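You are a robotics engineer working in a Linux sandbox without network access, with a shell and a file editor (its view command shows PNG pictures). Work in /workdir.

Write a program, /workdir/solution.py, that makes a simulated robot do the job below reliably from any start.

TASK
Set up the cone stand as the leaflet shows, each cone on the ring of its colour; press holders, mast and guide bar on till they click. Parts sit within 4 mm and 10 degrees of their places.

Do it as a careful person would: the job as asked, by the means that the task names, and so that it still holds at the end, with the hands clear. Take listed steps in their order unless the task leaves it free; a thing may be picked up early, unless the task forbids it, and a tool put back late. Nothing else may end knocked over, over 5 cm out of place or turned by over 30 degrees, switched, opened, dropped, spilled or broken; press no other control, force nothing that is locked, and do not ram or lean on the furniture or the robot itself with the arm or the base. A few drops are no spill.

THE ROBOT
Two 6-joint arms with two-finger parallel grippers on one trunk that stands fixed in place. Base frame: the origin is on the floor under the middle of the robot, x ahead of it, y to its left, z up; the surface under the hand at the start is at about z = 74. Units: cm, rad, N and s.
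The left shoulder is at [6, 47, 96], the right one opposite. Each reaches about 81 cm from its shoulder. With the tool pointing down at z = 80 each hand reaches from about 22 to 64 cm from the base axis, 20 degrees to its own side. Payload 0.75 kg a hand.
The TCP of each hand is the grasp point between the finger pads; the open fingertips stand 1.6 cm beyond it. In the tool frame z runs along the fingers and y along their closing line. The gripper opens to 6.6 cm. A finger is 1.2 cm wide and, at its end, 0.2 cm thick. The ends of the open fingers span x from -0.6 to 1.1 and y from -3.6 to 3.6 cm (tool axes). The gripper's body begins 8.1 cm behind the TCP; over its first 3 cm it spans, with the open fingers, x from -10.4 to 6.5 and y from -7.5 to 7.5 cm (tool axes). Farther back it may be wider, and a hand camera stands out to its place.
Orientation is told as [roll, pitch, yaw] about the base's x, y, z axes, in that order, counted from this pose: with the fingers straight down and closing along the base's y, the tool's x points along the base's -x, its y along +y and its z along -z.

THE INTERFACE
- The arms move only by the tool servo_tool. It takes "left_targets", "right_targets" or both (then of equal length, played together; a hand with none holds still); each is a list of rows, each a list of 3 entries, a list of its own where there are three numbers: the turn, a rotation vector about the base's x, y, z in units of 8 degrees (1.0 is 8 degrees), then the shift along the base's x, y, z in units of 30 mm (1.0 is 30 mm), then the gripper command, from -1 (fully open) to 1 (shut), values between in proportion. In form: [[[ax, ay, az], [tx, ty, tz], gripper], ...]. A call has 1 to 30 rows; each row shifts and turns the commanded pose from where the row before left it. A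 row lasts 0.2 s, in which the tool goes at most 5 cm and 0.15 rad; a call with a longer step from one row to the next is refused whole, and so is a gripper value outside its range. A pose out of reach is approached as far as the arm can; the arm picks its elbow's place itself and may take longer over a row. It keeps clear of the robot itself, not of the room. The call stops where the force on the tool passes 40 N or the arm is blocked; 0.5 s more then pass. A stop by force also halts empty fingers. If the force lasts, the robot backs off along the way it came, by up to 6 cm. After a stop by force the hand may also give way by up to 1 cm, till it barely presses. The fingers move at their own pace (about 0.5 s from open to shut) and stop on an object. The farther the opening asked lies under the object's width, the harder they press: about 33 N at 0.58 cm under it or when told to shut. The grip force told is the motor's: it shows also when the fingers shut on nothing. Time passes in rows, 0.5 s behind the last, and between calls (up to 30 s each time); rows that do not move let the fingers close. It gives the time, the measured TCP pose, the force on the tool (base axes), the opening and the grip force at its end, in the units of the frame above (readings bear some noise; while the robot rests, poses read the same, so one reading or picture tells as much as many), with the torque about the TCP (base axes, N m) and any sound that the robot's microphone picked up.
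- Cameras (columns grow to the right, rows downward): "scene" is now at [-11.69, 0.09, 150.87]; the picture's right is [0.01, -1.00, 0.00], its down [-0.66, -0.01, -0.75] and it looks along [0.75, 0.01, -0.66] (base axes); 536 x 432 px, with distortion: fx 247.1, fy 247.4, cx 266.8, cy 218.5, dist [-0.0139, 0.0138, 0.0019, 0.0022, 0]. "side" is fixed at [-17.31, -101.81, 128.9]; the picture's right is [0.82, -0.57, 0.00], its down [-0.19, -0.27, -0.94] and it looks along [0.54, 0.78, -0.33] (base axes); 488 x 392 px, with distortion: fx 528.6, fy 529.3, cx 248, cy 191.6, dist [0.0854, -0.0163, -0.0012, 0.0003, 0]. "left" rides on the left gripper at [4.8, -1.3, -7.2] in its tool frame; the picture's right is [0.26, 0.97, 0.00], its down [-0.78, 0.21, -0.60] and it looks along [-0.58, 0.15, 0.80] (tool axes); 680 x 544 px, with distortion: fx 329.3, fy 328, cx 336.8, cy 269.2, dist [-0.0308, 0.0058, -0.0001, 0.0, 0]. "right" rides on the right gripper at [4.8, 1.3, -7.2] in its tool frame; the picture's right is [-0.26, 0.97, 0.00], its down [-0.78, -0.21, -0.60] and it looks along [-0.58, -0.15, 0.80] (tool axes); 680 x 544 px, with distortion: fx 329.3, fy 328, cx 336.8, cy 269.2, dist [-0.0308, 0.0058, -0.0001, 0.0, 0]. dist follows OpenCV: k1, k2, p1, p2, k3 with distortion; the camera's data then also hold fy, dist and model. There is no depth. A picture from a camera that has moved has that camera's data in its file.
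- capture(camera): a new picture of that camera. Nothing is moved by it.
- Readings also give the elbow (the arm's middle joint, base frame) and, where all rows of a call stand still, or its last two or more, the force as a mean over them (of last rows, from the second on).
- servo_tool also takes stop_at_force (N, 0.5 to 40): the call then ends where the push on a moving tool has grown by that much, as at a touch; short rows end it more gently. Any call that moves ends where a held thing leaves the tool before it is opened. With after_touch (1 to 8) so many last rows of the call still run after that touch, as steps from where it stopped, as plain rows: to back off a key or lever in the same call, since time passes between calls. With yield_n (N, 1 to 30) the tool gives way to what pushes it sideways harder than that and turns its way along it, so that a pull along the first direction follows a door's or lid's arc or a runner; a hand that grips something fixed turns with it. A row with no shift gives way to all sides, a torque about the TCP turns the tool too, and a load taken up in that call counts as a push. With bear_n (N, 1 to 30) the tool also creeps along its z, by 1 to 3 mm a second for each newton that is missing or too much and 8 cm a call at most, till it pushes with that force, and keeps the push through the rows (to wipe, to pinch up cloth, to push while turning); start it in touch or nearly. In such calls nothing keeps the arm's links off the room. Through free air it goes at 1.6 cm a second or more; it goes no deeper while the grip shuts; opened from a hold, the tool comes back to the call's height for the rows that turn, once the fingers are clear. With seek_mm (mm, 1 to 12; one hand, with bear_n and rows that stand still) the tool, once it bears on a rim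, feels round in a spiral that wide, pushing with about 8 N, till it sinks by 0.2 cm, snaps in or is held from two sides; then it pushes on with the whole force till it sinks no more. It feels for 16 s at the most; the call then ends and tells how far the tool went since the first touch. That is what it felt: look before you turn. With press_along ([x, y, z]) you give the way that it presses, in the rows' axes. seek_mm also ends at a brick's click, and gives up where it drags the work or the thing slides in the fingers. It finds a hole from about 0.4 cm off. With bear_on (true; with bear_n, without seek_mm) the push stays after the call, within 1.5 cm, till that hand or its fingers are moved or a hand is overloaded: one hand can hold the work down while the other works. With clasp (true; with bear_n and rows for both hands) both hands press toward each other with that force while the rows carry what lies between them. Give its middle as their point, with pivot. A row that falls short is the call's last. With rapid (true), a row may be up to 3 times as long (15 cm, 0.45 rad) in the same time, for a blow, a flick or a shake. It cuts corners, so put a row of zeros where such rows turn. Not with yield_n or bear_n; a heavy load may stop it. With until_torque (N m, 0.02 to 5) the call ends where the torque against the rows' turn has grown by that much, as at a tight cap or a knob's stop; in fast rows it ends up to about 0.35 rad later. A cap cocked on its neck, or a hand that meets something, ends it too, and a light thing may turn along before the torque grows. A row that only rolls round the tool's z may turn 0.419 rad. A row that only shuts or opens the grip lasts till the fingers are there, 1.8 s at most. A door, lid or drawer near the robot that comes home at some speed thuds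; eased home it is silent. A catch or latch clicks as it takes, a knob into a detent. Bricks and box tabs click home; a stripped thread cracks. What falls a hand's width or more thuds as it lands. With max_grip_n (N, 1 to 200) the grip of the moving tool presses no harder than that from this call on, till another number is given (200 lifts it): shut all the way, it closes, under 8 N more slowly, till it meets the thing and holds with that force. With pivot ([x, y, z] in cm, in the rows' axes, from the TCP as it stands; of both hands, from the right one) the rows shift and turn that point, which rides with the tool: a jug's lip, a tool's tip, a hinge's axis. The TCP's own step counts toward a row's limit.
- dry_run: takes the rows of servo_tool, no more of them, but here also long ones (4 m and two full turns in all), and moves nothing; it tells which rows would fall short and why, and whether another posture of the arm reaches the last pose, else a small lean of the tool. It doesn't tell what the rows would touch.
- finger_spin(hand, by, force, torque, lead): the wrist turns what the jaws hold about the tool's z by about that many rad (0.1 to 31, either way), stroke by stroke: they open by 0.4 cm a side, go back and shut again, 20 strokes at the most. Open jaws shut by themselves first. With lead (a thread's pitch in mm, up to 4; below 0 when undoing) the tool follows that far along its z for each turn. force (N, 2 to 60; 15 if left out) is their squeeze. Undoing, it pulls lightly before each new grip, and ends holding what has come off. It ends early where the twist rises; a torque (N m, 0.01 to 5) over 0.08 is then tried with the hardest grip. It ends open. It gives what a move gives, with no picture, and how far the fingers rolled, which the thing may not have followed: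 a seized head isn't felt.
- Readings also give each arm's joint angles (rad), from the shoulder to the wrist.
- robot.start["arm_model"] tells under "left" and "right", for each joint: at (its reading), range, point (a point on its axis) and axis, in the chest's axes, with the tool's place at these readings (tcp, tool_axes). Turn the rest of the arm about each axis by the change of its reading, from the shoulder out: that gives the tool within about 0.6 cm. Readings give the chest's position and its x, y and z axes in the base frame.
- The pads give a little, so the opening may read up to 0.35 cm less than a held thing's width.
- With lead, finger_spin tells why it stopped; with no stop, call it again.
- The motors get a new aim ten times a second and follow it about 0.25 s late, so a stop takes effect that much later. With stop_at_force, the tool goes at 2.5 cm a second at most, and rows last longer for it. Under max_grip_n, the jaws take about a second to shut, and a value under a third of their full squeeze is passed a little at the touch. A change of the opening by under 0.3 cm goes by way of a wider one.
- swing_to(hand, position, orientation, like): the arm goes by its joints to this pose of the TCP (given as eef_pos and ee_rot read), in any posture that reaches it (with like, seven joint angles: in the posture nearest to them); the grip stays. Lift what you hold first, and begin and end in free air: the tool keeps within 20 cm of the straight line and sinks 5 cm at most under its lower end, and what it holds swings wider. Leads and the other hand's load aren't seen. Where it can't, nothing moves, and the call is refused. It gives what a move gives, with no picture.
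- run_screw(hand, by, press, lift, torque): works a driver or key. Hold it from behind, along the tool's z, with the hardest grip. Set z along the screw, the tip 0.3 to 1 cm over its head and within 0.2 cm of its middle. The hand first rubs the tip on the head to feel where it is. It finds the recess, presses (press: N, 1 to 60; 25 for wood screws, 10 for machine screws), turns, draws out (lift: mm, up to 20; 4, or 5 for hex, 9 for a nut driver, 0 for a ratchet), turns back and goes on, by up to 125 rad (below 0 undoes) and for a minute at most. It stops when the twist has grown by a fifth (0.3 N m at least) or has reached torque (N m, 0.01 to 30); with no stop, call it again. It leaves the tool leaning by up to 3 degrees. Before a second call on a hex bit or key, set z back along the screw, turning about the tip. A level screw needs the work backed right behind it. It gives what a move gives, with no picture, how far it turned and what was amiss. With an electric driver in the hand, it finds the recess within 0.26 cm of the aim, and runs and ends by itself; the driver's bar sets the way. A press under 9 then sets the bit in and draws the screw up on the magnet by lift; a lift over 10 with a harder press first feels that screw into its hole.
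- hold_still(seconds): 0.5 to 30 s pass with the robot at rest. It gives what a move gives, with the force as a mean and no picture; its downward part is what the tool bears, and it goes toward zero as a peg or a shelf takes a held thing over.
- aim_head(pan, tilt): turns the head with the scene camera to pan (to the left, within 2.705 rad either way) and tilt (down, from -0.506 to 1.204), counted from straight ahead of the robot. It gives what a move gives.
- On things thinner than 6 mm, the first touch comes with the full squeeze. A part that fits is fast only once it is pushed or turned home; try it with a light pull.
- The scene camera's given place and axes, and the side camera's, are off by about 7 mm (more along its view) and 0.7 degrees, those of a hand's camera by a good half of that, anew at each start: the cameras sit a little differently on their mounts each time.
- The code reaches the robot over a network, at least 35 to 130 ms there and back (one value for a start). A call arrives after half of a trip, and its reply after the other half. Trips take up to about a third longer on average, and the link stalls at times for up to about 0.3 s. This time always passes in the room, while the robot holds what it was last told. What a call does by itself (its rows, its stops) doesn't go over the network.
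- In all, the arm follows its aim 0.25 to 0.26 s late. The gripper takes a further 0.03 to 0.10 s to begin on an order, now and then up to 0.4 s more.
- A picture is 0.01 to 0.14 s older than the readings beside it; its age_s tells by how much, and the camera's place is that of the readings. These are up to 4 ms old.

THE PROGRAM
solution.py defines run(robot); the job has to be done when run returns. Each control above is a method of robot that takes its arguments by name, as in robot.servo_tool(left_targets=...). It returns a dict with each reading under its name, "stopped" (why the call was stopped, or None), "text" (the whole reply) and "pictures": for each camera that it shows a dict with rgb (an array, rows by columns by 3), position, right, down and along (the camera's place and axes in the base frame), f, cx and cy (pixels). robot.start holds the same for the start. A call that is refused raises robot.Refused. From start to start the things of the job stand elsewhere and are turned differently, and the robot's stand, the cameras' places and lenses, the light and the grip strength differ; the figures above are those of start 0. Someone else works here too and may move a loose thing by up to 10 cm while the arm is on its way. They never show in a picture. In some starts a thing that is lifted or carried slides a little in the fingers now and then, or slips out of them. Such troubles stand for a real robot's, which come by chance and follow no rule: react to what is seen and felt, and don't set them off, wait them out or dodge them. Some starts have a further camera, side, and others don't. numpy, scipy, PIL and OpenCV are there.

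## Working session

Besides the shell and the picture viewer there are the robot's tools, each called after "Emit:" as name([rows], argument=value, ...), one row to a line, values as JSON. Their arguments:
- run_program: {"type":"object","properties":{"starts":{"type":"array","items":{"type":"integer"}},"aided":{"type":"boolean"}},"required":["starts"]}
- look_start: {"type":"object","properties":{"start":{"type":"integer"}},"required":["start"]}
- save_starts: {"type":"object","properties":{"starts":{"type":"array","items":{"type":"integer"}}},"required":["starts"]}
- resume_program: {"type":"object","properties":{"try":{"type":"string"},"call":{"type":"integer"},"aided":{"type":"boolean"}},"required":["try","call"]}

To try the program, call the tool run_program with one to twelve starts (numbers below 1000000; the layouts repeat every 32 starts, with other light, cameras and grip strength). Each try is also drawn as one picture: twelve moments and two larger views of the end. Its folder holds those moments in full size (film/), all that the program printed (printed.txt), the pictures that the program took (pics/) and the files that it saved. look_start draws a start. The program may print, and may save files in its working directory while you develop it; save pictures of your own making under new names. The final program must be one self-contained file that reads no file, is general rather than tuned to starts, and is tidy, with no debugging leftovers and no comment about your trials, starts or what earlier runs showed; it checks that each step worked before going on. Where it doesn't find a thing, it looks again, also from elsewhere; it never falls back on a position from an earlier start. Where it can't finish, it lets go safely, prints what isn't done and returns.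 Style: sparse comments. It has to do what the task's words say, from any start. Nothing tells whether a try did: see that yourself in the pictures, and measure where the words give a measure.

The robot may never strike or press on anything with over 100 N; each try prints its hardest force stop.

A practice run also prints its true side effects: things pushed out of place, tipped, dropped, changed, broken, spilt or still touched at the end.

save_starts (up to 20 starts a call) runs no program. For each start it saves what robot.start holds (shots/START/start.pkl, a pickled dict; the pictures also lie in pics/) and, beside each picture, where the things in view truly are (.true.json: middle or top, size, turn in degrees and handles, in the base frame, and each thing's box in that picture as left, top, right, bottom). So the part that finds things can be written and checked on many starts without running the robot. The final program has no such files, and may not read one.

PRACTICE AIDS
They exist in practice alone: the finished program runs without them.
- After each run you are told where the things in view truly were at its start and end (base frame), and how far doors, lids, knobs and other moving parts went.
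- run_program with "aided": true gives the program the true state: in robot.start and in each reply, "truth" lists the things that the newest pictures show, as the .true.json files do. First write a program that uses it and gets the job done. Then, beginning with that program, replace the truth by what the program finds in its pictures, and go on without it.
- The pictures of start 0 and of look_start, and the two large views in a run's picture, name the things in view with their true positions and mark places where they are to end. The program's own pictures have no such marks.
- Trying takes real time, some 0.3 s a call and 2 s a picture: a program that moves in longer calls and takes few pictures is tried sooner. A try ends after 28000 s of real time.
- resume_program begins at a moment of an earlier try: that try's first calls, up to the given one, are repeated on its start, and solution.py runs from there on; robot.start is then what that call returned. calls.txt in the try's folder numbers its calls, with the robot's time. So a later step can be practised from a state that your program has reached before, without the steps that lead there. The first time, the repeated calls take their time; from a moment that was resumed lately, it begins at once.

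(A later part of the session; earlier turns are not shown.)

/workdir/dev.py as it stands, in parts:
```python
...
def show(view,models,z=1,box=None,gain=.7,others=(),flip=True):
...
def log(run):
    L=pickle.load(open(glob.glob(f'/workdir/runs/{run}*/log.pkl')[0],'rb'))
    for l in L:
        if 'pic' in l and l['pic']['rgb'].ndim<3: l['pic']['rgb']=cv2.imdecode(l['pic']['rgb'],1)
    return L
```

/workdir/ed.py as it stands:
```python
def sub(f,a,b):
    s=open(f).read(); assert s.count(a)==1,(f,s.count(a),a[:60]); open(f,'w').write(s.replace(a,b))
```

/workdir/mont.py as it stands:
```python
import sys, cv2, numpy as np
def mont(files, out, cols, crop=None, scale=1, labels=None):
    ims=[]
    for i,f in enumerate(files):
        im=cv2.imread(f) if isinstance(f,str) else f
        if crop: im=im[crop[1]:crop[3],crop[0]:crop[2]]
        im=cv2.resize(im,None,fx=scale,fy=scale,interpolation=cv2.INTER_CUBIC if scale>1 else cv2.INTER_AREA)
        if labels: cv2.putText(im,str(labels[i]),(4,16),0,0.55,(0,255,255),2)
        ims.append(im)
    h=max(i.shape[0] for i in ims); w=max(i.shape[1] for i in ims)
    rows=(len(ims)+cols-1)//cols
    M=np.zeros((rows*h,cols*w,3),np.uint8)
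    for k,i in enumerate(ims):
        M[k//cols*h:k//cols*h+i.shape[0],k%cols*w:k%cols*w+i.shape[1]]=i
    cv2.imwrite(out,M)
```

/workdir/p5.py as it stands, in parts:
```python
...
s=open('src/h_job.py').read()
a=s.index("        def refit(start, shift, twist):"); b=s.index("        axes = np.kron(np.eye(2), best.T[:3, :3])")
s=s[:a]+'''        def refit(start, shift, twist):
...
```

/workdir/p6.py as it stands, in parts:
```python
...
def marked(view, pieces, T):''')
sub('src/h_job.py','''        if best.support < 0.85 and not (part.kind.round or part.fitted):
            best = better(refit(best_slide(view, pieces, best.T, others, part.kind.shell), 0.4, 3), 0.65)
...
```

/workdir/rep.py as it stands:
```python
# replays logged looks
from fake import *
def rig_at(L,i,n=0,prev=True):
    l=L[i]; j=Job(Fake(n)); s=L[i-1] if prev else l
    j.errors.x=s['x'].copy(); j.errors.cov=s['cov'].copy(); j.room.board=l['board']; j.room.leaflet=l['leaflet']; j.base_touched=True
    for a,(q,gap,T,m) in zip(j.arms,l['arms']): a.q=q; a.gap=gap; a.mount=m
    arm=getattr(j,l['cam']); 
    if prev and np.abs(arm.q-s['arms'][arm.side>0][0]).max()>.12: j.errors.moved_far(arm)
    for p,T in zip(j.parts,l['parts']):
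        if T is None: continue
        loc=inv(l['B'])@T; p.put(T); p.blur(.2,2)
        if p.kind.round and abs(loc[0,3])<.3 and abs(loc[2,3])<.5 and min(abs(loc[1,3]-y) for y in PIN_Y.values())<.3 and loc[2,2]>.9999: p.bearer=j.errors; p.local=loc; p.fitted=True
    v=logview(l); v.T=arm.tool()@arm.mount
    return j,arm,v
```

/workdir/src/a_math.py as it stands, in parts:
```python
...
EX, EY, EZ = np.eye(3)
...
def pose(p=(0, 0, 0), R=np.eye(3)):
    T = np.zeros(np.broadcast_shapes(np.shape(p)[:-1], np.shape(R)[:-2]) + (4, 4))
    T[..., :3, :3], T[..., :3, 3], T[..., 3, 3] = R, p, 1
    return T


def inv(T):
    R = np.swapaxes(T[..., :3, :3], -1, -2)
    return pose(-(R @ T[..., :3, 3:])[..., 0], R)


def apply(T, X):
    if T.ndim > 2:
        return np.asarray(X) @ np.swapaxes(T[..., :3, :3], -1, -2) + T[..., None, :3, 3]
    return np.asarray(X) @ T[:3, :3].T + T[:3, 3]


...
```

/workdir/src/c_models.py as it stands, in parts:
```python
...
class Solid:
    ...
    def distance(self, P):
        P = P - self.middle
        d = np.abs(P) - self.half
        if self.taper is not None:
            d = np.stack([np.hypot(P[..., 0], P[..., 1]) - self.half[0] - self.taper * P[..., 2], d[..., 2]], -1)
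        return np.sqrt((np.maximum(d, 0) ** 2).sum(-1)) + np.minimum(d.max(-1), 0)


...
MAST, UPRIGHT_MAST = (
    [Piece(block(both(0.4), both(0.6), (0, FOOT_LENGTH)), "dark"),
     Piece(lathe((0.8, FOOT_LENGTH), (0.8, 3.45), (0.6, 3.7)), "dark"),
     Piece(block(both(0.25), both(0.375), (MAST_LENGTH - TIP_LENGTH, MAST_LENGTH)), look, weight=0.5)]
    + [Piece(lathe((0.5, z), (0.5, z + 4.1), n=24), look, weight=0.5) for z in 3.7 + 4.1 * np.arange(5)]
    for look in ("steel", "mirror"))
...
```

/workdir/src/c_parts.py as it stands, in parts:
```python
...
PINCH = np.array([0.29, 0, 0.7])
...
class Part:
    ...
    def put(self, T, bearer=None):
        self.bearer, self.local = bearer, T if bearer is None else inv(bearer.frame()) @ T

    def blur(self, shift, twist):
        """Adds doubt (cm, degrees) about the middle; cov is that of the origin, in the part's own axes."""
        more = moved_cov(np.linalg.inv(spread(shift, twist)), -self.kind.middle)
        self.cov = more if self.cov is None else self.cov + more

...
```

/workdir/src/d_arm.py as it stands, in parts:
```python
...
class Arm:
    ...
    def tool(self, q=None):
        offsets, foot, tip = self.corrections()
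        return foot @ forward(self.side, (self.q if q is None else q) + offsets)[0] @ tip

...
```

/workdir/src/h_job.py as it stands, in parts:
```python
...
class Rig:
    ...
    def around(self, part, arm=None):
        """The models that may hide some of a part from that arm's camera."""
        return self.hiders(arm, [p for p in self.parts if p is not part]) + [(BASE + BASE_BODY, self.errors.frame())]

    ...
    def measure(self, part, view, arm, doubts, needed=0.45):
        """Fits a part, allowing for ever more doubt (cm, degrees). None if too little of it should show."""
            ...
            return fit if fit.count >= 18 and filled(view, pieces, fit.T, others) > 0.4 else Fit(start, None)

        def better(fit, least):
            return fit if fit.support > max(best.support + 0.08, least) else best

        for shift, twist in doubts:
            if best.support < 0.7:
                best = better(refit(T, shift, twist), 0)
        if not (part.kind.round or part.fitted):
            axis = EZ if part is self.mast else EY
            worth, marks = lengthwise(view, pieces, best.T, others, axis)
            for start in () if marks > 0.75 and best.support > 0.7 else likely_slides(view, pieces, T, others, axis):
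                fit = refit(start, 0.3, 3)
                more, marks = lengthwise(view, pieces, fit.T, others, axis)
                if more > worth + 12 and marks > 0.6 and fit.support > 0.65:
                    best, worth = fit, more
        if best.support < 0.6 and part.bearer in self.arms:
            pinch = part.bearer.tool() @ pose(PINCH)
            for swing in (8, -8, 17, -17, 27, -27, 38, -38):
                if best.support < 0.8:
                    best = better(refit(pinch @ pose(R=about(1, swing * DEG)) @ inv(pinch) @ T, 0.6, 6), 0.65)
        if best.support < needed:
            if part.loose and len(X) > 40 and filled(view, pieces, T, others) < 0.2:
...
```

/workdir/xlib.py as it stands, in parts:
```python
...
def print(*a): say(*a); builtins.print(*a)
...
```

```bash
cd /workdir && grep "mast own" v/r1.txt | grep -v "own ok" ; cat > t2.py <<'E'
from rep import *
import dev
_lw=lengthwise
def lw(view,pieces,T,others,axis,within=1.5):
    r=_lw(view,pieces,T,others,axis,within)
    if within<2: print(' [w%.0f m%.2f e%.1f]'%(*r,np.linalg.norm(apply(T,[0,0,1])-apply(T0,[0,0,1]))),end='')
    return r
dev.lengthwise=lw
ims=[]
for run,i,k,slides in (('024_start28',57,8,(1.2,)),('024_start28',64,9,(1.2,-2.5)),('024_start29',71,9,(1.2,)),('024_start4',66,9,(1.2,)),('024_start4',68,9,(1.2,)),('024_start4',69,9,(1.2,-2.5)),('024_start17',54,8,())):
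    L=log(run); l=L[i]; T0=l['parts'][k]; j,arm,v=rig_at(L,i,0,False); p=j.parts[k]; ax=EZ if k==8 else EY
    holder=min(j.arms,key=lambda a:min(s.distance(apply(inv(T0),apply(a.tool(),PINCH))) for s in p.kind.solids))
    for slide in (0,)+slides:
        p.put(T0@pose(slide*ax),holder); p.cov=None; p.blur(.15,1.5); print(run[9:],i,k,slide,end=':')
        r=j.measure(p,v,arm,[(0.05,0.7),(0.3,4),(0.8,12)] if holder is arm else [(0.3,2),(0.9,10)]); print('',r)
        if slide==1.2 or not slides: ims.append(show(v,[(UPRIGHT_MAST if k==8 and T0[2,2]>.9 else p.pieces,p.T)],1,(apply(T0,[0,0,1]),400,300),others=j.around(p,arm)))
cv2.imwrite('v/a.png',np.vstack([np.hstack(ims[:4]),np.hstack(ims[4:]+[0*ims[0]])]))
E
python3 t2.py 2>&1 | tail -40 | cut -c1-170
```

```text
024 17 54 mast own 5.1 6.3 6.4 5.1 5.4
28 57 8 0: [w76 m0.78 e0.1] True
28 57 8 1.2: [w102 m0.89 e0.5] True
28 64 9 0: [w52 m0.43 e0.0] [w54 m0.44 e0.0] [w1 m0.23 e1.9] [w51 m0.25 e1.4] True
28 64 9 1.2: [w54 m0.35 e1.1] [w58 m0.49 e0.1] [w4 m0.25 e1.7] [w-25 m0.16 e3.5] True
28 64 9 -2.5: [w2 m0.27 e2.3] [w54 m0.44 e0.0] [w-8 m0.20 e2.1] [w49 m0.25 e1.4] True
29 71 9 0: [w86 m0.92 e0.1] True
29 71 9 1.2: [w70 m0.81 e0.8] True
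4 66 9 0: [w30 m0.81 e0.0] True
4 66 9 1.2: [w24 mnan e0.9] [w32 m0.88 e0.0] [w4 mnan e2.0] [w-8 mnan e4.3] True
4 68 9 0: [w40 m0.79 e0.0] True
4 68 9 1.2: [w32 m0.71 e0.8] [w40 m0.77 e0.2] [w31 m0.71 e0.7] [w-7 m0.17 e2.7] True
4 69 9 0: [w28 mnan e0.0] [w28 mnan e0.0] [w26 mnan e1.0] [w10 mnan e2.7] True
4 69 9 1.2: [w26 mnan e1.0] [w27 mnan e0.0] [w26 mnan e1.0] [w26 mnan e1.0] True
4 69 9 -2.5: [w14 mnan e2.5] [w28 mnan e0.0] [w26 mnan e1.0] [w10 mnan e2.7] True
17 54 8 0: [w33 mnan e0.0] [w69 m0.78 e5.1] [w74 m0.89 e6.4] [w62 m0.83 e4.0] True
```

View /workdir/v/a.png

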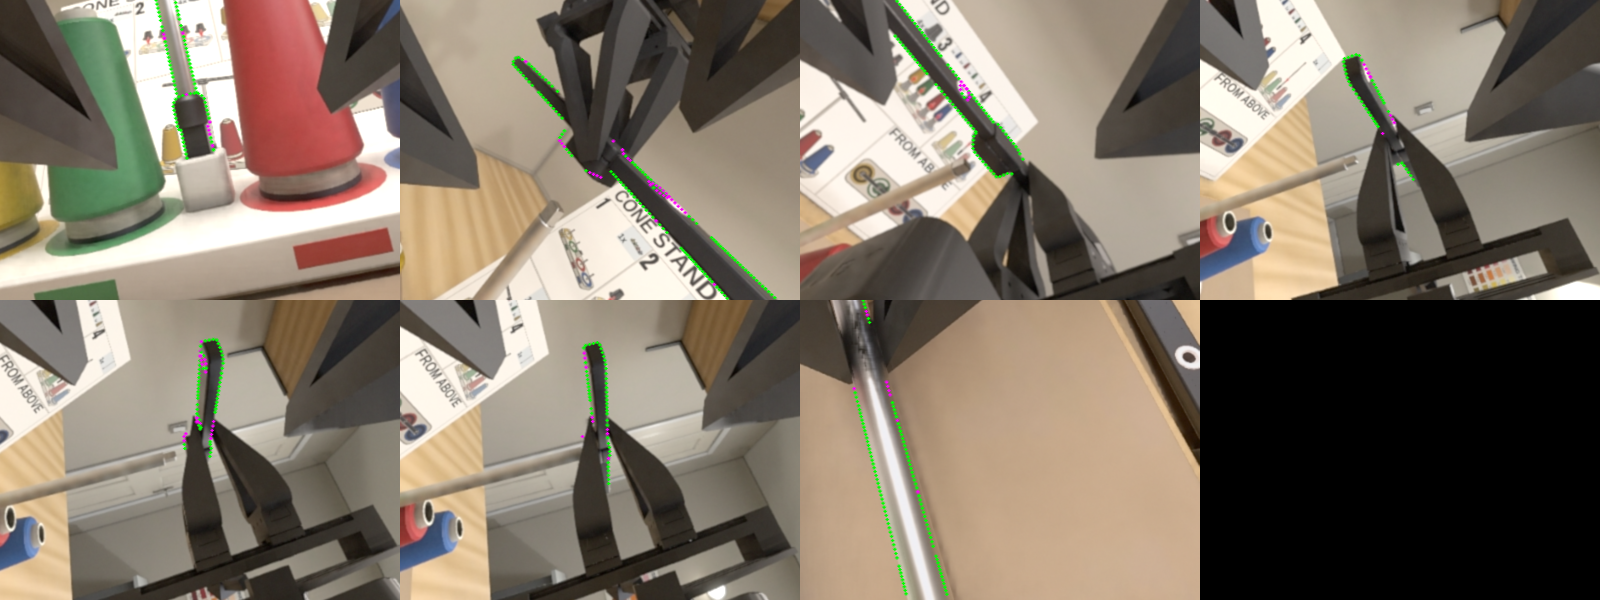

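```bash
cd /workdir && python3 - <<'E'
from ed import sub
sub('src/h_job.py',"        if not (part.kind.round or part.fitted):\n","        if part is self.bar or (part is self.mast and part.bearer not in (arm, self.errors)):\n")
sub('src/h_job.py',"if more > worth + 12 and","if more > worth + 7 and")
sub('src/h_job.py',"for start in () if marks > 0.75 and best.support > 0.7 else","for start in () if marks > 0.85 and best.support > 0.7 else")
E
(OMP_NUM_THREADS=1 timeout 570 python3 rp4.py 024_start8,023_start26,023_start15 > v/r0.txt 2>&1 & OMP_NUM_THREADS=1 timeout 570 python3 rp4.py 023_start14,023_start6,022_start29 > v/r1.txt 2>&1; wait; cat v/r0.txt v/r1.txt | grep -v "mast own" | tail -70 | cut -c1-300); python3 rp2.py 024_start1 2>&1 | grep bar | cut -c1-140
```

```text
024 8 59 mast obs ok 1.3 none none 5.4
024 8 62 mast obs ok 1.3 none none 5.4
024 8 69 mast obs ok ok ok none ok
024 8 70 mast obs ok ok ok none ok
024 8 71 mast obs ok 0.6 ok ok ok
023 26 14 mast obs ok 1.7 ok ok ok
023 26 31 bar own none none none none none
023 15 12 mast obs ok ok ok none ok
023 15 20 bar own ok ok ok ok none
023 15 21 bar own ok none none none none
023 15 30 bar own ok none none none none
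023 15 31 bar own ok ok none none none
{('mast', True, False): [12, 0, 0], ('mast', True, True): [0, 41, 7], ('mast', False, False): [15, 0, 0], ('mast', False, True): [47, 6, 7], ('bar', True, False): [19, 0, 1], ('bar', True, True): [64, 0, 16], ('bar', False, False): [23, 0, 0], ('bar', False, True): [92, 0, 0]}
023 14 12 mast obs ok 1.2 2.5 none 5.4
023 14 17 mast obs ok 1.0 ok ok ok
023 14 26 bar obs 1.5 1.6 ok 1.5 ok
023 14 27 bar own ok 0.7 2.5 ok 0.8
023 14 28 bar own ok ok ok 0.6 0.8
023 6 13 mast obs none none none none none
023 6 20 mast obs ok ok ok none ok
023 6 21 mast obs ok ok ok none ok
{('mast', True, False): [13, 0, 0], ('mast', True, True): [0, 50, 2], ('mast', False, False): [18, 0, 1], ('mast', False, True): [65, 4, 7], ('bar', True, False): [12, 0, 0], ('bar', True, True): [43, 5, 0], ('bar', False, False): [14, 1, 0], ('bar', False, True): [58, 2, 0]}
024 1 60 bar own True 0.97 true tilt 3 old [ 0.26  5.67 -0.16] 4 new [0.26 0.22 0.07] 3
024 1 61 bar own True 0.96 true tilt 2 old [0.28 5.68 0.06] 2 new [0.24 0.26 0.02] 2
024 1 62 bar obs True 0.84 true tilt 2 old [ 0.59 -1.14 -0.06] 4 new [0.03 0.59 0.04] 1
024 1 63 bar obs True 0.83 true tilt 2 old [ 0.6  -1.07 -0.07] 4 new [0.08 0.34 0.03] 3
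024 1 64 bar own True 0.97 true tilt 2 old [ 0.17 -0.59 -0.36] 1 new [0.22 0.22 0.03] 2
024 1 65 bar own True 0.98 true tilt 21 old [ 0.54  1.25 -0.19] 20 new [ 0.3   0.38 -0.1 ] 21
024 1 66 bar obs True 0.90 true tilt 21 old [0.21 0.9  0.17] 21 new [0.22 0.9  0.17] 21
024 1 67 bar own True 0.82 true tilt 21 old [0.24 1.05 0.14] 21 new [0.27 0.99 0.13] 21
024 1 68 bar own True 0.79 true tilt 2 old [0.19 1.12 0.06] 9 new [0.19 1.12 0.06] 9
024 1 69 bar obs True 0.92 true tilt 2 old [0.33 0.43 0.04] 6 new [0.33 0.44 0.05] 6
024 1 70 bar obs True 0.93 true tilt 2 old [0.27 0.38 0.02] 5 new [0.3  0.38 0.  ] 4
024 1 71 bar obs* True 0.94 true tilt 3 old [ 0.16  0.3  -0.11] 0 new [ 0.16  0.31 -0.11] 0
024 1 72 bar obs* True 0.92 true tilt 3 old [ 0.22  0.38 -0.06] 2 new [ 0.22  0.39 -0.06] 2
```

```bash
cd /workdir && cat > t2.py <<'E'
from rep import *
import dev
_lw=lengthwise
def lw(view,pieces,T,others,axis,within=1.5):
    r=_lw(view,pieces,T,others,axis,within)
    if within<2: print(' [w%.0f m%.2f e%.1f]'%(*r,np.linalg.norm(apply(T,[0,0,1])-apply(T0,[0,0,1]))),end='')
    return r
dev.lengthwise=lw
ims=[]
for run,i,k in (('023_start14',26,9),('023_start26',31,9),('023_start15',30,9)):
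    L=log(run); l=L[i]; T0=l['parts'][k]; j,arm,v=rig_at(L,i,0,False); p=j.parts[k]; ax=EZ if k==8 else EY
    holder=min(j.arms,key=lambda a:min(s.distance(apply(inv(T0),apply(a.tool(),PINCH))) for s in p.kind.solids))
    p.put(T0,holder); p.cov=None; p.blur(.15,1.5); print(run[9:],i,k,end=':')
    r=j.measure(p,v,arm,[(0.05,0.7),(0.3,4),(0.8,12)] if holder is arm else [(0.3,2),(0.9,10)]); print('',r)
    ims.append(show(v,[(p.pieces,p.T)],1,others=j.around(p,arm)))
cv2.imwrite('v/a.png',np.hstack(ims))
E
python3 t2.py 2>&1 | tail -40 | cut -c1-170; grep -A1 "look 31" runs/023_start26/trace.txt | cut -c1-120
```

```text
14 26 9: [w76 m0.69 e0.1] [w72 m0.66 e0.1] [w85 m0.81 e1.5] [w-10 m0.25 e4.6] True
26 31 9: [w-132 m0.25 e0.0] [w-132 m0.25 e0.0] [w2 m0.40 e7.3] [w-64 m0.19 e5.0] False
15 30 9: [w56 m0.82 e0.0] [w55 m0.81 e0.0] [w-4 m0.42 e2.5] [w-9 m0.31 e3.8] True
  look 31 left base None 0.0 0.0 gui-0.81 1.4s
        gui true [53.1, -4.6, 105.6] tilt 4/0 err [0.21 0.02 0.46] base [53.0, -4.5] -90.0 err [ 0.47 -0.07]
```

```bash
cd /workdir && ls && wc -l src/* && cat mk.sh && cat fall.sh faults.sh && ls runs | tail -20
```

```text
a2.py
base0.py
base1.py
col.py
dev.py
e1.py
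e10.py
e2.py
e3.py
e4.py
e5.py
e6.py
e7.py
e8.py
e9.py
ed.py
f1.py
f2.py
fake.py
fall.sh
fault.py
faults.sh
fing.pkl
fing.py
g1.py
kin.py
layouts.pkl
lv.py
lz.py
m1.py
m2.py
m3.py
m4.py
mk.sh
mont.py
ov.py
p1.py
p2.py
p3.py
p4.py
p5.py
p6.py
pics
pnp.pkl
rep.py
res.py
ringcal.py
rp2.py
rp3.py
rp4.py
runs
shapefit.py
shots
sim.py
skip.py
solution.py
src
src_old2
src_old3
src_old4
src_old5
src_old6
start0
t1.py
t10.py
t11.py
t12.py
t13.py
t14.py
t15.py
t16.py
t17.py
t18.py
t19.py
t2.py
t20.py
t21.py
t22.py
t23.py
t24.py
t25.py
t26.py
t27.py
t3.py
t4.py
t5.py
t6.py
t7.py
t8.py
t9.py
tr.sh
v
xlib.py
    87 src/a_math.py
   307 src/b_vision.py
   137 src/c_models.py
   129 src/c_parts.py
   283 src/d_arm.py
   118 src/e_space.py
   169 src/f_plan.py
   203 src/g_find.py
   310 src/h_job.py
   437 src/i_job.py
  2180 total
#!/bin/bash
# mk.sh -> traced build; mk.sh final -> plain build
if [ "$1" = final ]; then cat src/*.py > solution.py; else cat src/*.py xlib.py $1 > solution.py; fi
python3 -c "import ast;ast.parse(open('solution.py').read())"
#!/bin/bash
export OMP_NUM_THREADS=1 OPENBLAS_NUM_THREADS=1
timeout 560 python3 fake.py $(seq -s, 0 2 31) $1 > v/f0.txt 2>&1 & timeout 560 python3 fake.py $(seq -s, 1 2 31) $1 > v/f1.txt 2>&1; wait; cat v/f0.txt v/f1.txt | grep '^[0-9]' | sort -n | sed 's/hol://g' | cut -c1-230 | head -34
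#!/bin/bash
export OMP_NUM_THREADS=1 OPENBLAS_NUM_THREADS=1
timeout 560 python3 fault.py $1 $3 $4 > v/f0.txt 2>&1 & timeout 560 python3 fault.py $2 $3 $4 > v/f1.txt 2>&1; wait; cat v/f0.txt v/f1.txt | sed 's/hol://g' | cut -c1-${5:-700} | head -40
017_start0
018_start0
019_start0
020_start14
021_start0
021_start14
022_start14
022_start15
022_start29
022_start4
023_start14
023_start15
023_start26
023_start6
024_start1
024_start17
024_start28
024_start29
024_start4
024_start8
```

```bash
cd /workdir && cat src/h_job.py
```

```text
# ---------------------------------------------------------------- seeing and moving

class Rig:
    """Both arms with their cameras, and what they know of the room."""

    def __init__(self, robot):
        self.robot, self.errors = robot, Errors()
        self.left, self.right = self.arms = [Arm(robot, name, self.errors) for name in ("left", "right")]
        self.left.other, self.right.other, self.right.heard = self.right, self.left, self.left.heard
        self.holders = [Part("a holder", HOLDER_KIND, HOLDER, "dark") for _ in COLOURS]
        self.cones = [Part(f"the {colour} cone", CONE_KIND, cone_model(colour), colour) for colour in COLOURS]
        self.mast, self.bar = Part("the mast", MAST_KIND, MAST, "steel"), Part("the guide bar", BAR_KIND, BAR, "dark")
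        self.parts = self.holders + self.cones + [self.mast, self.bar]
        self.room = Room(self.errors, self.parts)
        self.head_error, self.head_gain = pose(), 1.0
        self.base_touched = self.base_lost = False

    def lose(self, part):
        for arm in self.arms:
            if arm.load is part:
                arm.load = None
        part.forget()
        self.room.unsure = True

    def hiders(self, arm, parts):
        return [(p.pieces, p.T) for p in parts if p.known] + [(a.cover(), a.tool()) for a in self.arms if a is not arm]

    def around(self, part, arm=None):
        """The models that may hide some of a part from that arm's camera."""
        return self.hiders(arm, [p for p in self.parts if p is not part]) + [(BASE + BASE_BODY, self.errors.frame())]

    def stand(self):
        """The base and what is fitted to it, as one model."""
        return BASE + [piece.moved(p.local, 0.15) for p in self.holders + self.cones if p.fitted
                       for piece in p.pieces if piece.look != "grey"]

    def unseen(self, view, arm, look):
        """Masks what is no table, or shows something known that might be taken for a part of that look."""
        mask = view.blank()
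        alike = [p for p in BASE if p.look in (look, "any", "darker")] + BASE_BODY * (look in ("steel", "odd"))
        things = [(alike, self.errors.frame()), (LEAFLET, self.room.leaflet), (PLATFORM, self.head_error)]
        for pieces, T in things + [(p.pieces, p.T) for p in self.parts if p.known]:
            view.paint(mask, pieces, T)
        for a in self.arms:
            for centre, radius in list(zip(*self.room.standing(a)))[-7 if a is arm else 0:]:
                if view.depth(centre) > radius:
                    at, size = view.project(centre).clip(-9e3, 9e3), (radius + 1) * view.K[0, 0] / view.depth(centre)
                    cv2.circle(mask, at.astype(int).tolist(), int(size), 1, -1)
        pixels = np.stack(np.meshgrid(np.arange(0, view.width, 4), np.arange(0, view.height, 4)), -1)
        x, y, _ = apply(inv(self.room.board), view.at_height(pixels, TABLE_Z)).T
        beside = ((x < -19.3) | (x > 60) | (np.abs(y) > 67)).astype(np.uint8).reshape(pixels.shape[:2])
        beside = cv2.resize(beside, None, fx=4, fy=4)[:view.height, :view.width]
        return grown(mask, 0.3 * view.K[0, 0] / (view.eye[2] - BOARD_Z) + 1.5) | view.blocked | beside

    def shift_room(self, D):
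        """Keeps the room in step with a better idea of where the untouched base stands."""
        self.room.board, self.room.leaflet, self.head_error = D @ self.room.board, D @ self.room.leaflet, D @ self.head_error
        for part in self.parts:
            if part.loose:
                part.put(D @ part.T)

    def sight_base(self, arm, view):
        """Learns from the base in a hand's picture. None if too little of it should show."""
        B, model = self.errors.frame(), self.stand()
        others = self.hiders(arm, [p for p in self.parts if not (p.fitted and p.kind.round)])
        X = outline(view, model, B, others)[0]
        if len(X) < 60:
            return None
        cov = moved_cov(self.errors.base_cov(arm), B[:3, :3] @ X.mean(0))
        reach = np.clip(3 * np.sqrt(np.trace(cov[:3, :3])) * view.K[0, 0] / view.depth(apply(B, X.mean(0))), 6, 75)
        for reach in (reach, 50) if reach < 30 else (reach,):
            start = best_shift(view, model, B, others, reach) if reach > 8 else B
            steps = (20, 14, 9, 5, 3, 2, 2) if reach > 20 else (7, 4, 2, 2)
            fit = fit_model(view, model, start, spread(2, 4), others, steps, B)
            if fit.support > 0.55 and fit.count > 45:
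                doubt = 2 * np.linalg.inv(fit.info) + moved_cov(np.linalg.inv(spread(0.025, 0.12)), -B[:3, :3] @ X.mean(0))
                learnt = self.errors.learn(arm, fit.T, doubt)
                if not learnt and fit.support > 0.7 and fit.count > 100:
                    self.base_touched = True
                    self.errors.doubt_base(1.5, 5)
                    self.errors.moved_far(arm)
                    learnt = self.errors.learn(arm, fit.T, doubt)
                if not self.base_touched:
                    self.shift_room(self.errors.frame() @ inv(B))
                view.T = arm.tool() @ arm.mount
                return learnt
        self.base_lost = self.base_lost or (len(X) > 250 and fit.support < 0.35)
        return False

    def measure(self, part, view, arm, doubts, needed=0.45):
        """Fits a part, allowing for ever more doubt (cm, degrees). None if too little of it should show."""
        T, others = part.T, self.around(part, arm)
        pieces = UPRIGHT_MAST if part is self.mast and T[2, 2] > 0.9 else part.pieces
        X = outline(view, pieces, T, others)[0]
        if len(X) < 25:
            return None
        lever, best = X.mean(0), Fit(T, None)

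        def refit(start, shift, twist):
            axes, cov = np.kron(np.eye(2), start[:3, :3]), part.cov + moved_cov(np.linalg.inv(spread(shift, twist)), -lever)
            reach = 2 * np.sqrt(np.trace(moved_cov(cov, lever)[:3, :3])) * view.K[0, 0] / view.depth(apply(T, lever))
            fit = search_model(view, pieces, start, np.linalg.inv(axes @ cov @ axes.T), others, np.clip(reach, 4, 60))
            return fit if fit.count >= 18 and filled(view, pieces, fit.T, others) > 0.4 else Fit(start, None)

        def better(fit, least):
            return fit if fit.support > max(best.support + 0.08, least) else best

        for shift, twist in doubts:
            if best.support < 0.7:
                best = better(refit(T, shift, twist), 0)
        if part is self.bar or (part is self.mast and part.bearer not in (arm, self.errors)):
            axis = EZ if part is self.mast else EY
            worth, marks = lengthwise(view, pieces, best.T, others, axis)
            for start in () if marks > 0.85 and best.support > 0.7 else likely_slides(view, pieces, T, others, axis):
                fit = refit(start, 0.3, 3)
                more, marks = lengthwise(view, pieces, fit.T, others, axis)
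                if more > worth + 7 and marks > 0.6 and fit.support > 0.65:
                    best, worth = fit, more
        if best.support < 0.6 and part.bearer in self.arms:
            pinch = part.bearer.tool() @ pose(PINCH)
            for swing in (8, -8, 17, -17, 27, -27, 38, -38):
                if best.support < 0.8:
                    best = better(refit(pinch @ pose(R=about(1, swing * DEG)) @ inv(pinch) @ T, 0.6, 6), 0.65)
        if best.support < needed:
            if part.loose and len(X) > 40 and filled(view, pieces, T, others) < 0.2:
                self.lose(part)
            return False
        if part is self.bar and hub_shown(view, best.T, others) < 0.8:
            fit = refit(best.T @ UPSIDE_DOWN, 0.3, 8)
            if hub_shown(view, fit.T, others) > hub_shown(view, best.T, others) + 0.2 and fit.support > best.support - 0.05:
                best = fit
        axes = np.kron(np.eye(2), best.T[:3, :3])
        part.put(best.T, part.bearer)
        part.cov, part.viewer = axes.T @ np.linalg.inv(best.info) @ axes, arm
        return True

    def look(self, arm, *wanted):
        """Takes a hand's picture and learns from it; its found tells which parts were about where expected."""
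        view = arm.capture()
        view.base, view.found = self.sight_base(arm, view), {}
        for part in self.parts:
            if part.known and part.bearer is arm:
                view.found[part] = self.measure(part, view, arm, [(0.05, 0.7), (0.3, 4), (0.8, 12)])
            elif part.known and part.bearer is arm.other and part.viewer is arm:
                view.found[part] = self.measure(part, view, arm, [(0.08, 0.3), (0.3, 2), (0.9, 10)])
            elif part.known and (part in wanted or part.bearer is arm.other):
                view.found[part] = self.measure(part, view, arm, [(0.3, 2), (0.9, 10)])
            elif part.loose and view.depth(part.middle) < 35:
                view.found[part] = self.measure(part, view, arm, [(0.25 if view.base else 0.5, 1.5)])
        return view

    def check(self, arm, went):
        if arm.load and arm.gap < 0.25:
            part = arm.load
            self.lose(part)
            raise Trouble(f"{part.name} slipped out of the hand")
        if not went:
            raise Trouble(f"the {arm.name} arm was stopped: {arm.stopped or 'out of reach'}")

    def travel(self, arm, goal, tries=2):
        if arm.ease(goal) < -0.3:
            raise Trouble(f"the {arm.name} arm can't reach")
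        for margin in (2.0, 1.3, 0.7):
            chain = self.room.route(arm, goal, margin)
            if chain is not None:
                break
        else:
            raise Trouble(f"no free way for the {arm.name} arm")
        path = []
        for a, b in zip(chain, chain[1:]):
            count = int(np.abs((b - a) * [1.5, 1.5, 1.2, 0.8, 0.8, 0.6]).max() / (0.07 if arm.load else 0.1)) + 3
            ramp = np.cumsum(np.minimum(np.minimum(np.arange(count), np.arange(count)[::-1]) + 1, 3))
            path += list(a + (b - a) * (ramp / ramp[-1])[:, None])
        went = arm.follow(path)
        if np.abs(chain[-1] - chain[0]).max() > 0.12:
            self.errors.moved_far(arm)
            if arm.load:
                arm.load.viewer = None
        if not (went or arm.stopped) and tries:
            return self.travel(arm, goal, tries - 1)
        self.check(arm, went)

    def slide(self, arm, *goals, pace=1.2, free=True):
        """Goes along straight lines through the poses."""
        path = np.concatenate([arm.line(b, pace, a) for a, b in zip((None,) + goals, goals)])
        if arm.ease(path).min() < min(arm.ease(arm.q), -0.25) - 0.05 or np.abs(np.diff(path, axis=0)).max(initial=0) > 0.5:
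            raise Trouble(f"the {arm.name} arm can't reach")
        self.check(arm, arm.follow(path, free))
        if free and np.linalg.norm(between(arm.tool(), goals[-1])[:3]) > 1.8:
            raise Trouble(f"the {arm.name} hand was held up")

    def park(self, arm):
        if np.abs(arm.q - PARKED).max() > 0.1:
            arm.opening = 0 if arm.load else OPEN
            self.travel(arm, PARKED)

    def viewpoint(self, arm, points, distance, along, insist=1.0, later=None):
        arm.opening = 0 if arm.load else OPEN
        q = plan_view(self.room, arm, points, distance, np.array(along, float), insist, later)
        if q is None:
            raise Trouble(f"no place for the {arm.name} camera")
        return q

    def view(self, arm, points, distance, along, *wanted):
        self.travel(arm, self.viewpoint(arm, points, distance, along))
        return self.look(arm, *wanted)

    def calibrate(self, arm):
        """Finds how the hand's camera truly sits, trying again before another background if need be."""
        pic = self.robot.start.get("pictures", {}).get(arm.name)
        for waist in (0.3, 0, 0.6, None):
            view = View(pic or self.robot.capture(camera=arm.name)["pictures"][arm.name])
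            arm.mount, support = find_mount(view, arm.told, arm.gap)
            if support > 0.6 or waist is None:
                break
            pic = None
            self.travel(arm, PARKED + [waist, 0, 0, 0, 0, 0])

    def overview(self, tilt=0.88):
        """The head camera's picture, with the arms out of the way."""
        for arm in self.arms[::-1]:
            self.park(arm)
        self.robot.aim_head(pan=0, tilt=tilt)
        view = View(self.robot.capture(camera="scene")["pictures"]["scene"], self.head_gain)
        view.T = self.head_error @ view.read
        return view

    def find_base(self):
        """Finds the base anywhere, and at first the board and the leaflet too; then both hands look at it."""
        for tilt in (0.88, 0.7, 1.05):
            view = self.overview(tilt)
            B = guess_base(view)
            if B is not None:
                break
        else:
            raise Trouble("the base wasn't found")
        B = fit_model(view, BASE, B, spread((1, 1, 0.05), (0.1, 0.1, 3)), (), (3, 2, 2)).T
        self.errors.place_base(B, 1.5, 1.5)
        if self.room.board is None:
            board = find_board(view, B)
            self.head_gain = colour_gain(view, board)
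            self.room.leaflet, self.room.board = find_leaflet(view.regained(self.head_gain), board), board
        else:
            self.base_touched = True
        self.base_lost, seen = False, 0
        for arm in self.arms:
            self.park(arm.other)
            for middle, distance, along in ((-9, 30, (0.3, 0.2 * arm.side, -1)), (-7, 19, (0.5, arm.side, -0.75))):
                points = np.concatenate([ring(3, 0, arm.side * middle + y, 5) for y in both(0.15 * distance)])
                view = self.view(arm, apply(self.errors.frame(), points), distance, along)
                seen += bool(view.base)
                if distance > 25:
                    arm.gain = colour_gain(view, self.room.board)
                    self.identify(view.regained(arm.gain), arm)
        if seen < 2:
            self.base_lost = True
            raise Trouble("the hands didn't see the base")

    def identify(self, view, arm):
        """Finds, in a hand's picture, the missing parts that it shows whole."""
        glimpsed = view.blank()
        for group in [[cone] for cone in self.cones] + [self.holders, [self.bar], [self.mast]]:
            missing = [part for part in group if not part.known]
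            if not missing:
                continue
            part = missing[0]
            unseen = self.unseen(view, arm, part.look) | grown(glimpsed, 4)
            for fit in find_part(view, self.room, part, self.around(part, arm), unseen, len(missing)):
                P = apply(fit.T, part.kind.shell[:, :3])
                shown = view.open_at(view.project(P), 6)
                whole = shown.mean() > 0.95 if part.kind.round else shown.mean() > 0.75 and shown[[0, 19]].all()
                if missing and whole and fit.support > 0.55 and fit.count > 22 and view.depth(P).mean() < 55:
                    missing[0].put(fit.T)
                    missing.pop(0).blur(0.35, 4)
                view.paint(glimpsed, part.pieces, fit.T)
        self.room.unsure = self.room.unsure and not all(part.known for part in self.parts)

    def search(self, needed):
        """Looks for missing parts where the head camera shows something, and for needed ones all over the table."""
        scene = self.overview()
        for attempt, (distance, lean) in enumerate(((28, 0.15), (22, -0.3), (33, 0.4))):
            self.room.unsure = True
            looked = np.zeros((1, 3))
            for _ in range(14):
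                if all(part.known for part in (needed if attempt else self.parts)):
                    break
                clues = find_clues(scene, self.unseen(scene, None, "odd"))
                if attempt == 2:
                    clues += [apply(self.room.board, ring(9, 1, y, 8) + x * EX) for y in (40, 14, -14, -40) for x in (-8, 14)]
                clues = [c for c in clues if np.linalg.norm(looked - c.mean(0), axis=1).min() > 3]
                if not clues:
                    break
                middle = self.errors.x[1]
                last = self.left if np.abs(self.left.q - PARKED).max() > 0.1 else self.right
                clue = next((c for c in clues if (c[:, 1].mean() - middle) * last.side < 8), clues[0])
                arm = last if (clue[:, 1].mean() - middle) * last.side < 8 else last.other
                looked = np.r_[looked, [clue.mean(0)]]
                self.park(arm.other)
                points = np.r_[clue, 1.3 * clue - 0.3 * clue.mean(0), ring(4, n=8) + clue.mean(0)]
                arm.opening = OPEN
                q = plan_view(self.room, arm, points, distance, np.array([lean, 0.2 * arm.side, -1]))
                if q is not None:
                    self.travel(arm, q)
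                    self.identify(self.look(arm), arm)
        self.room.unsure = False
        for part in needed:
            if not part.known:
                raise Trouble(f"{part.name} wasn't found")
```

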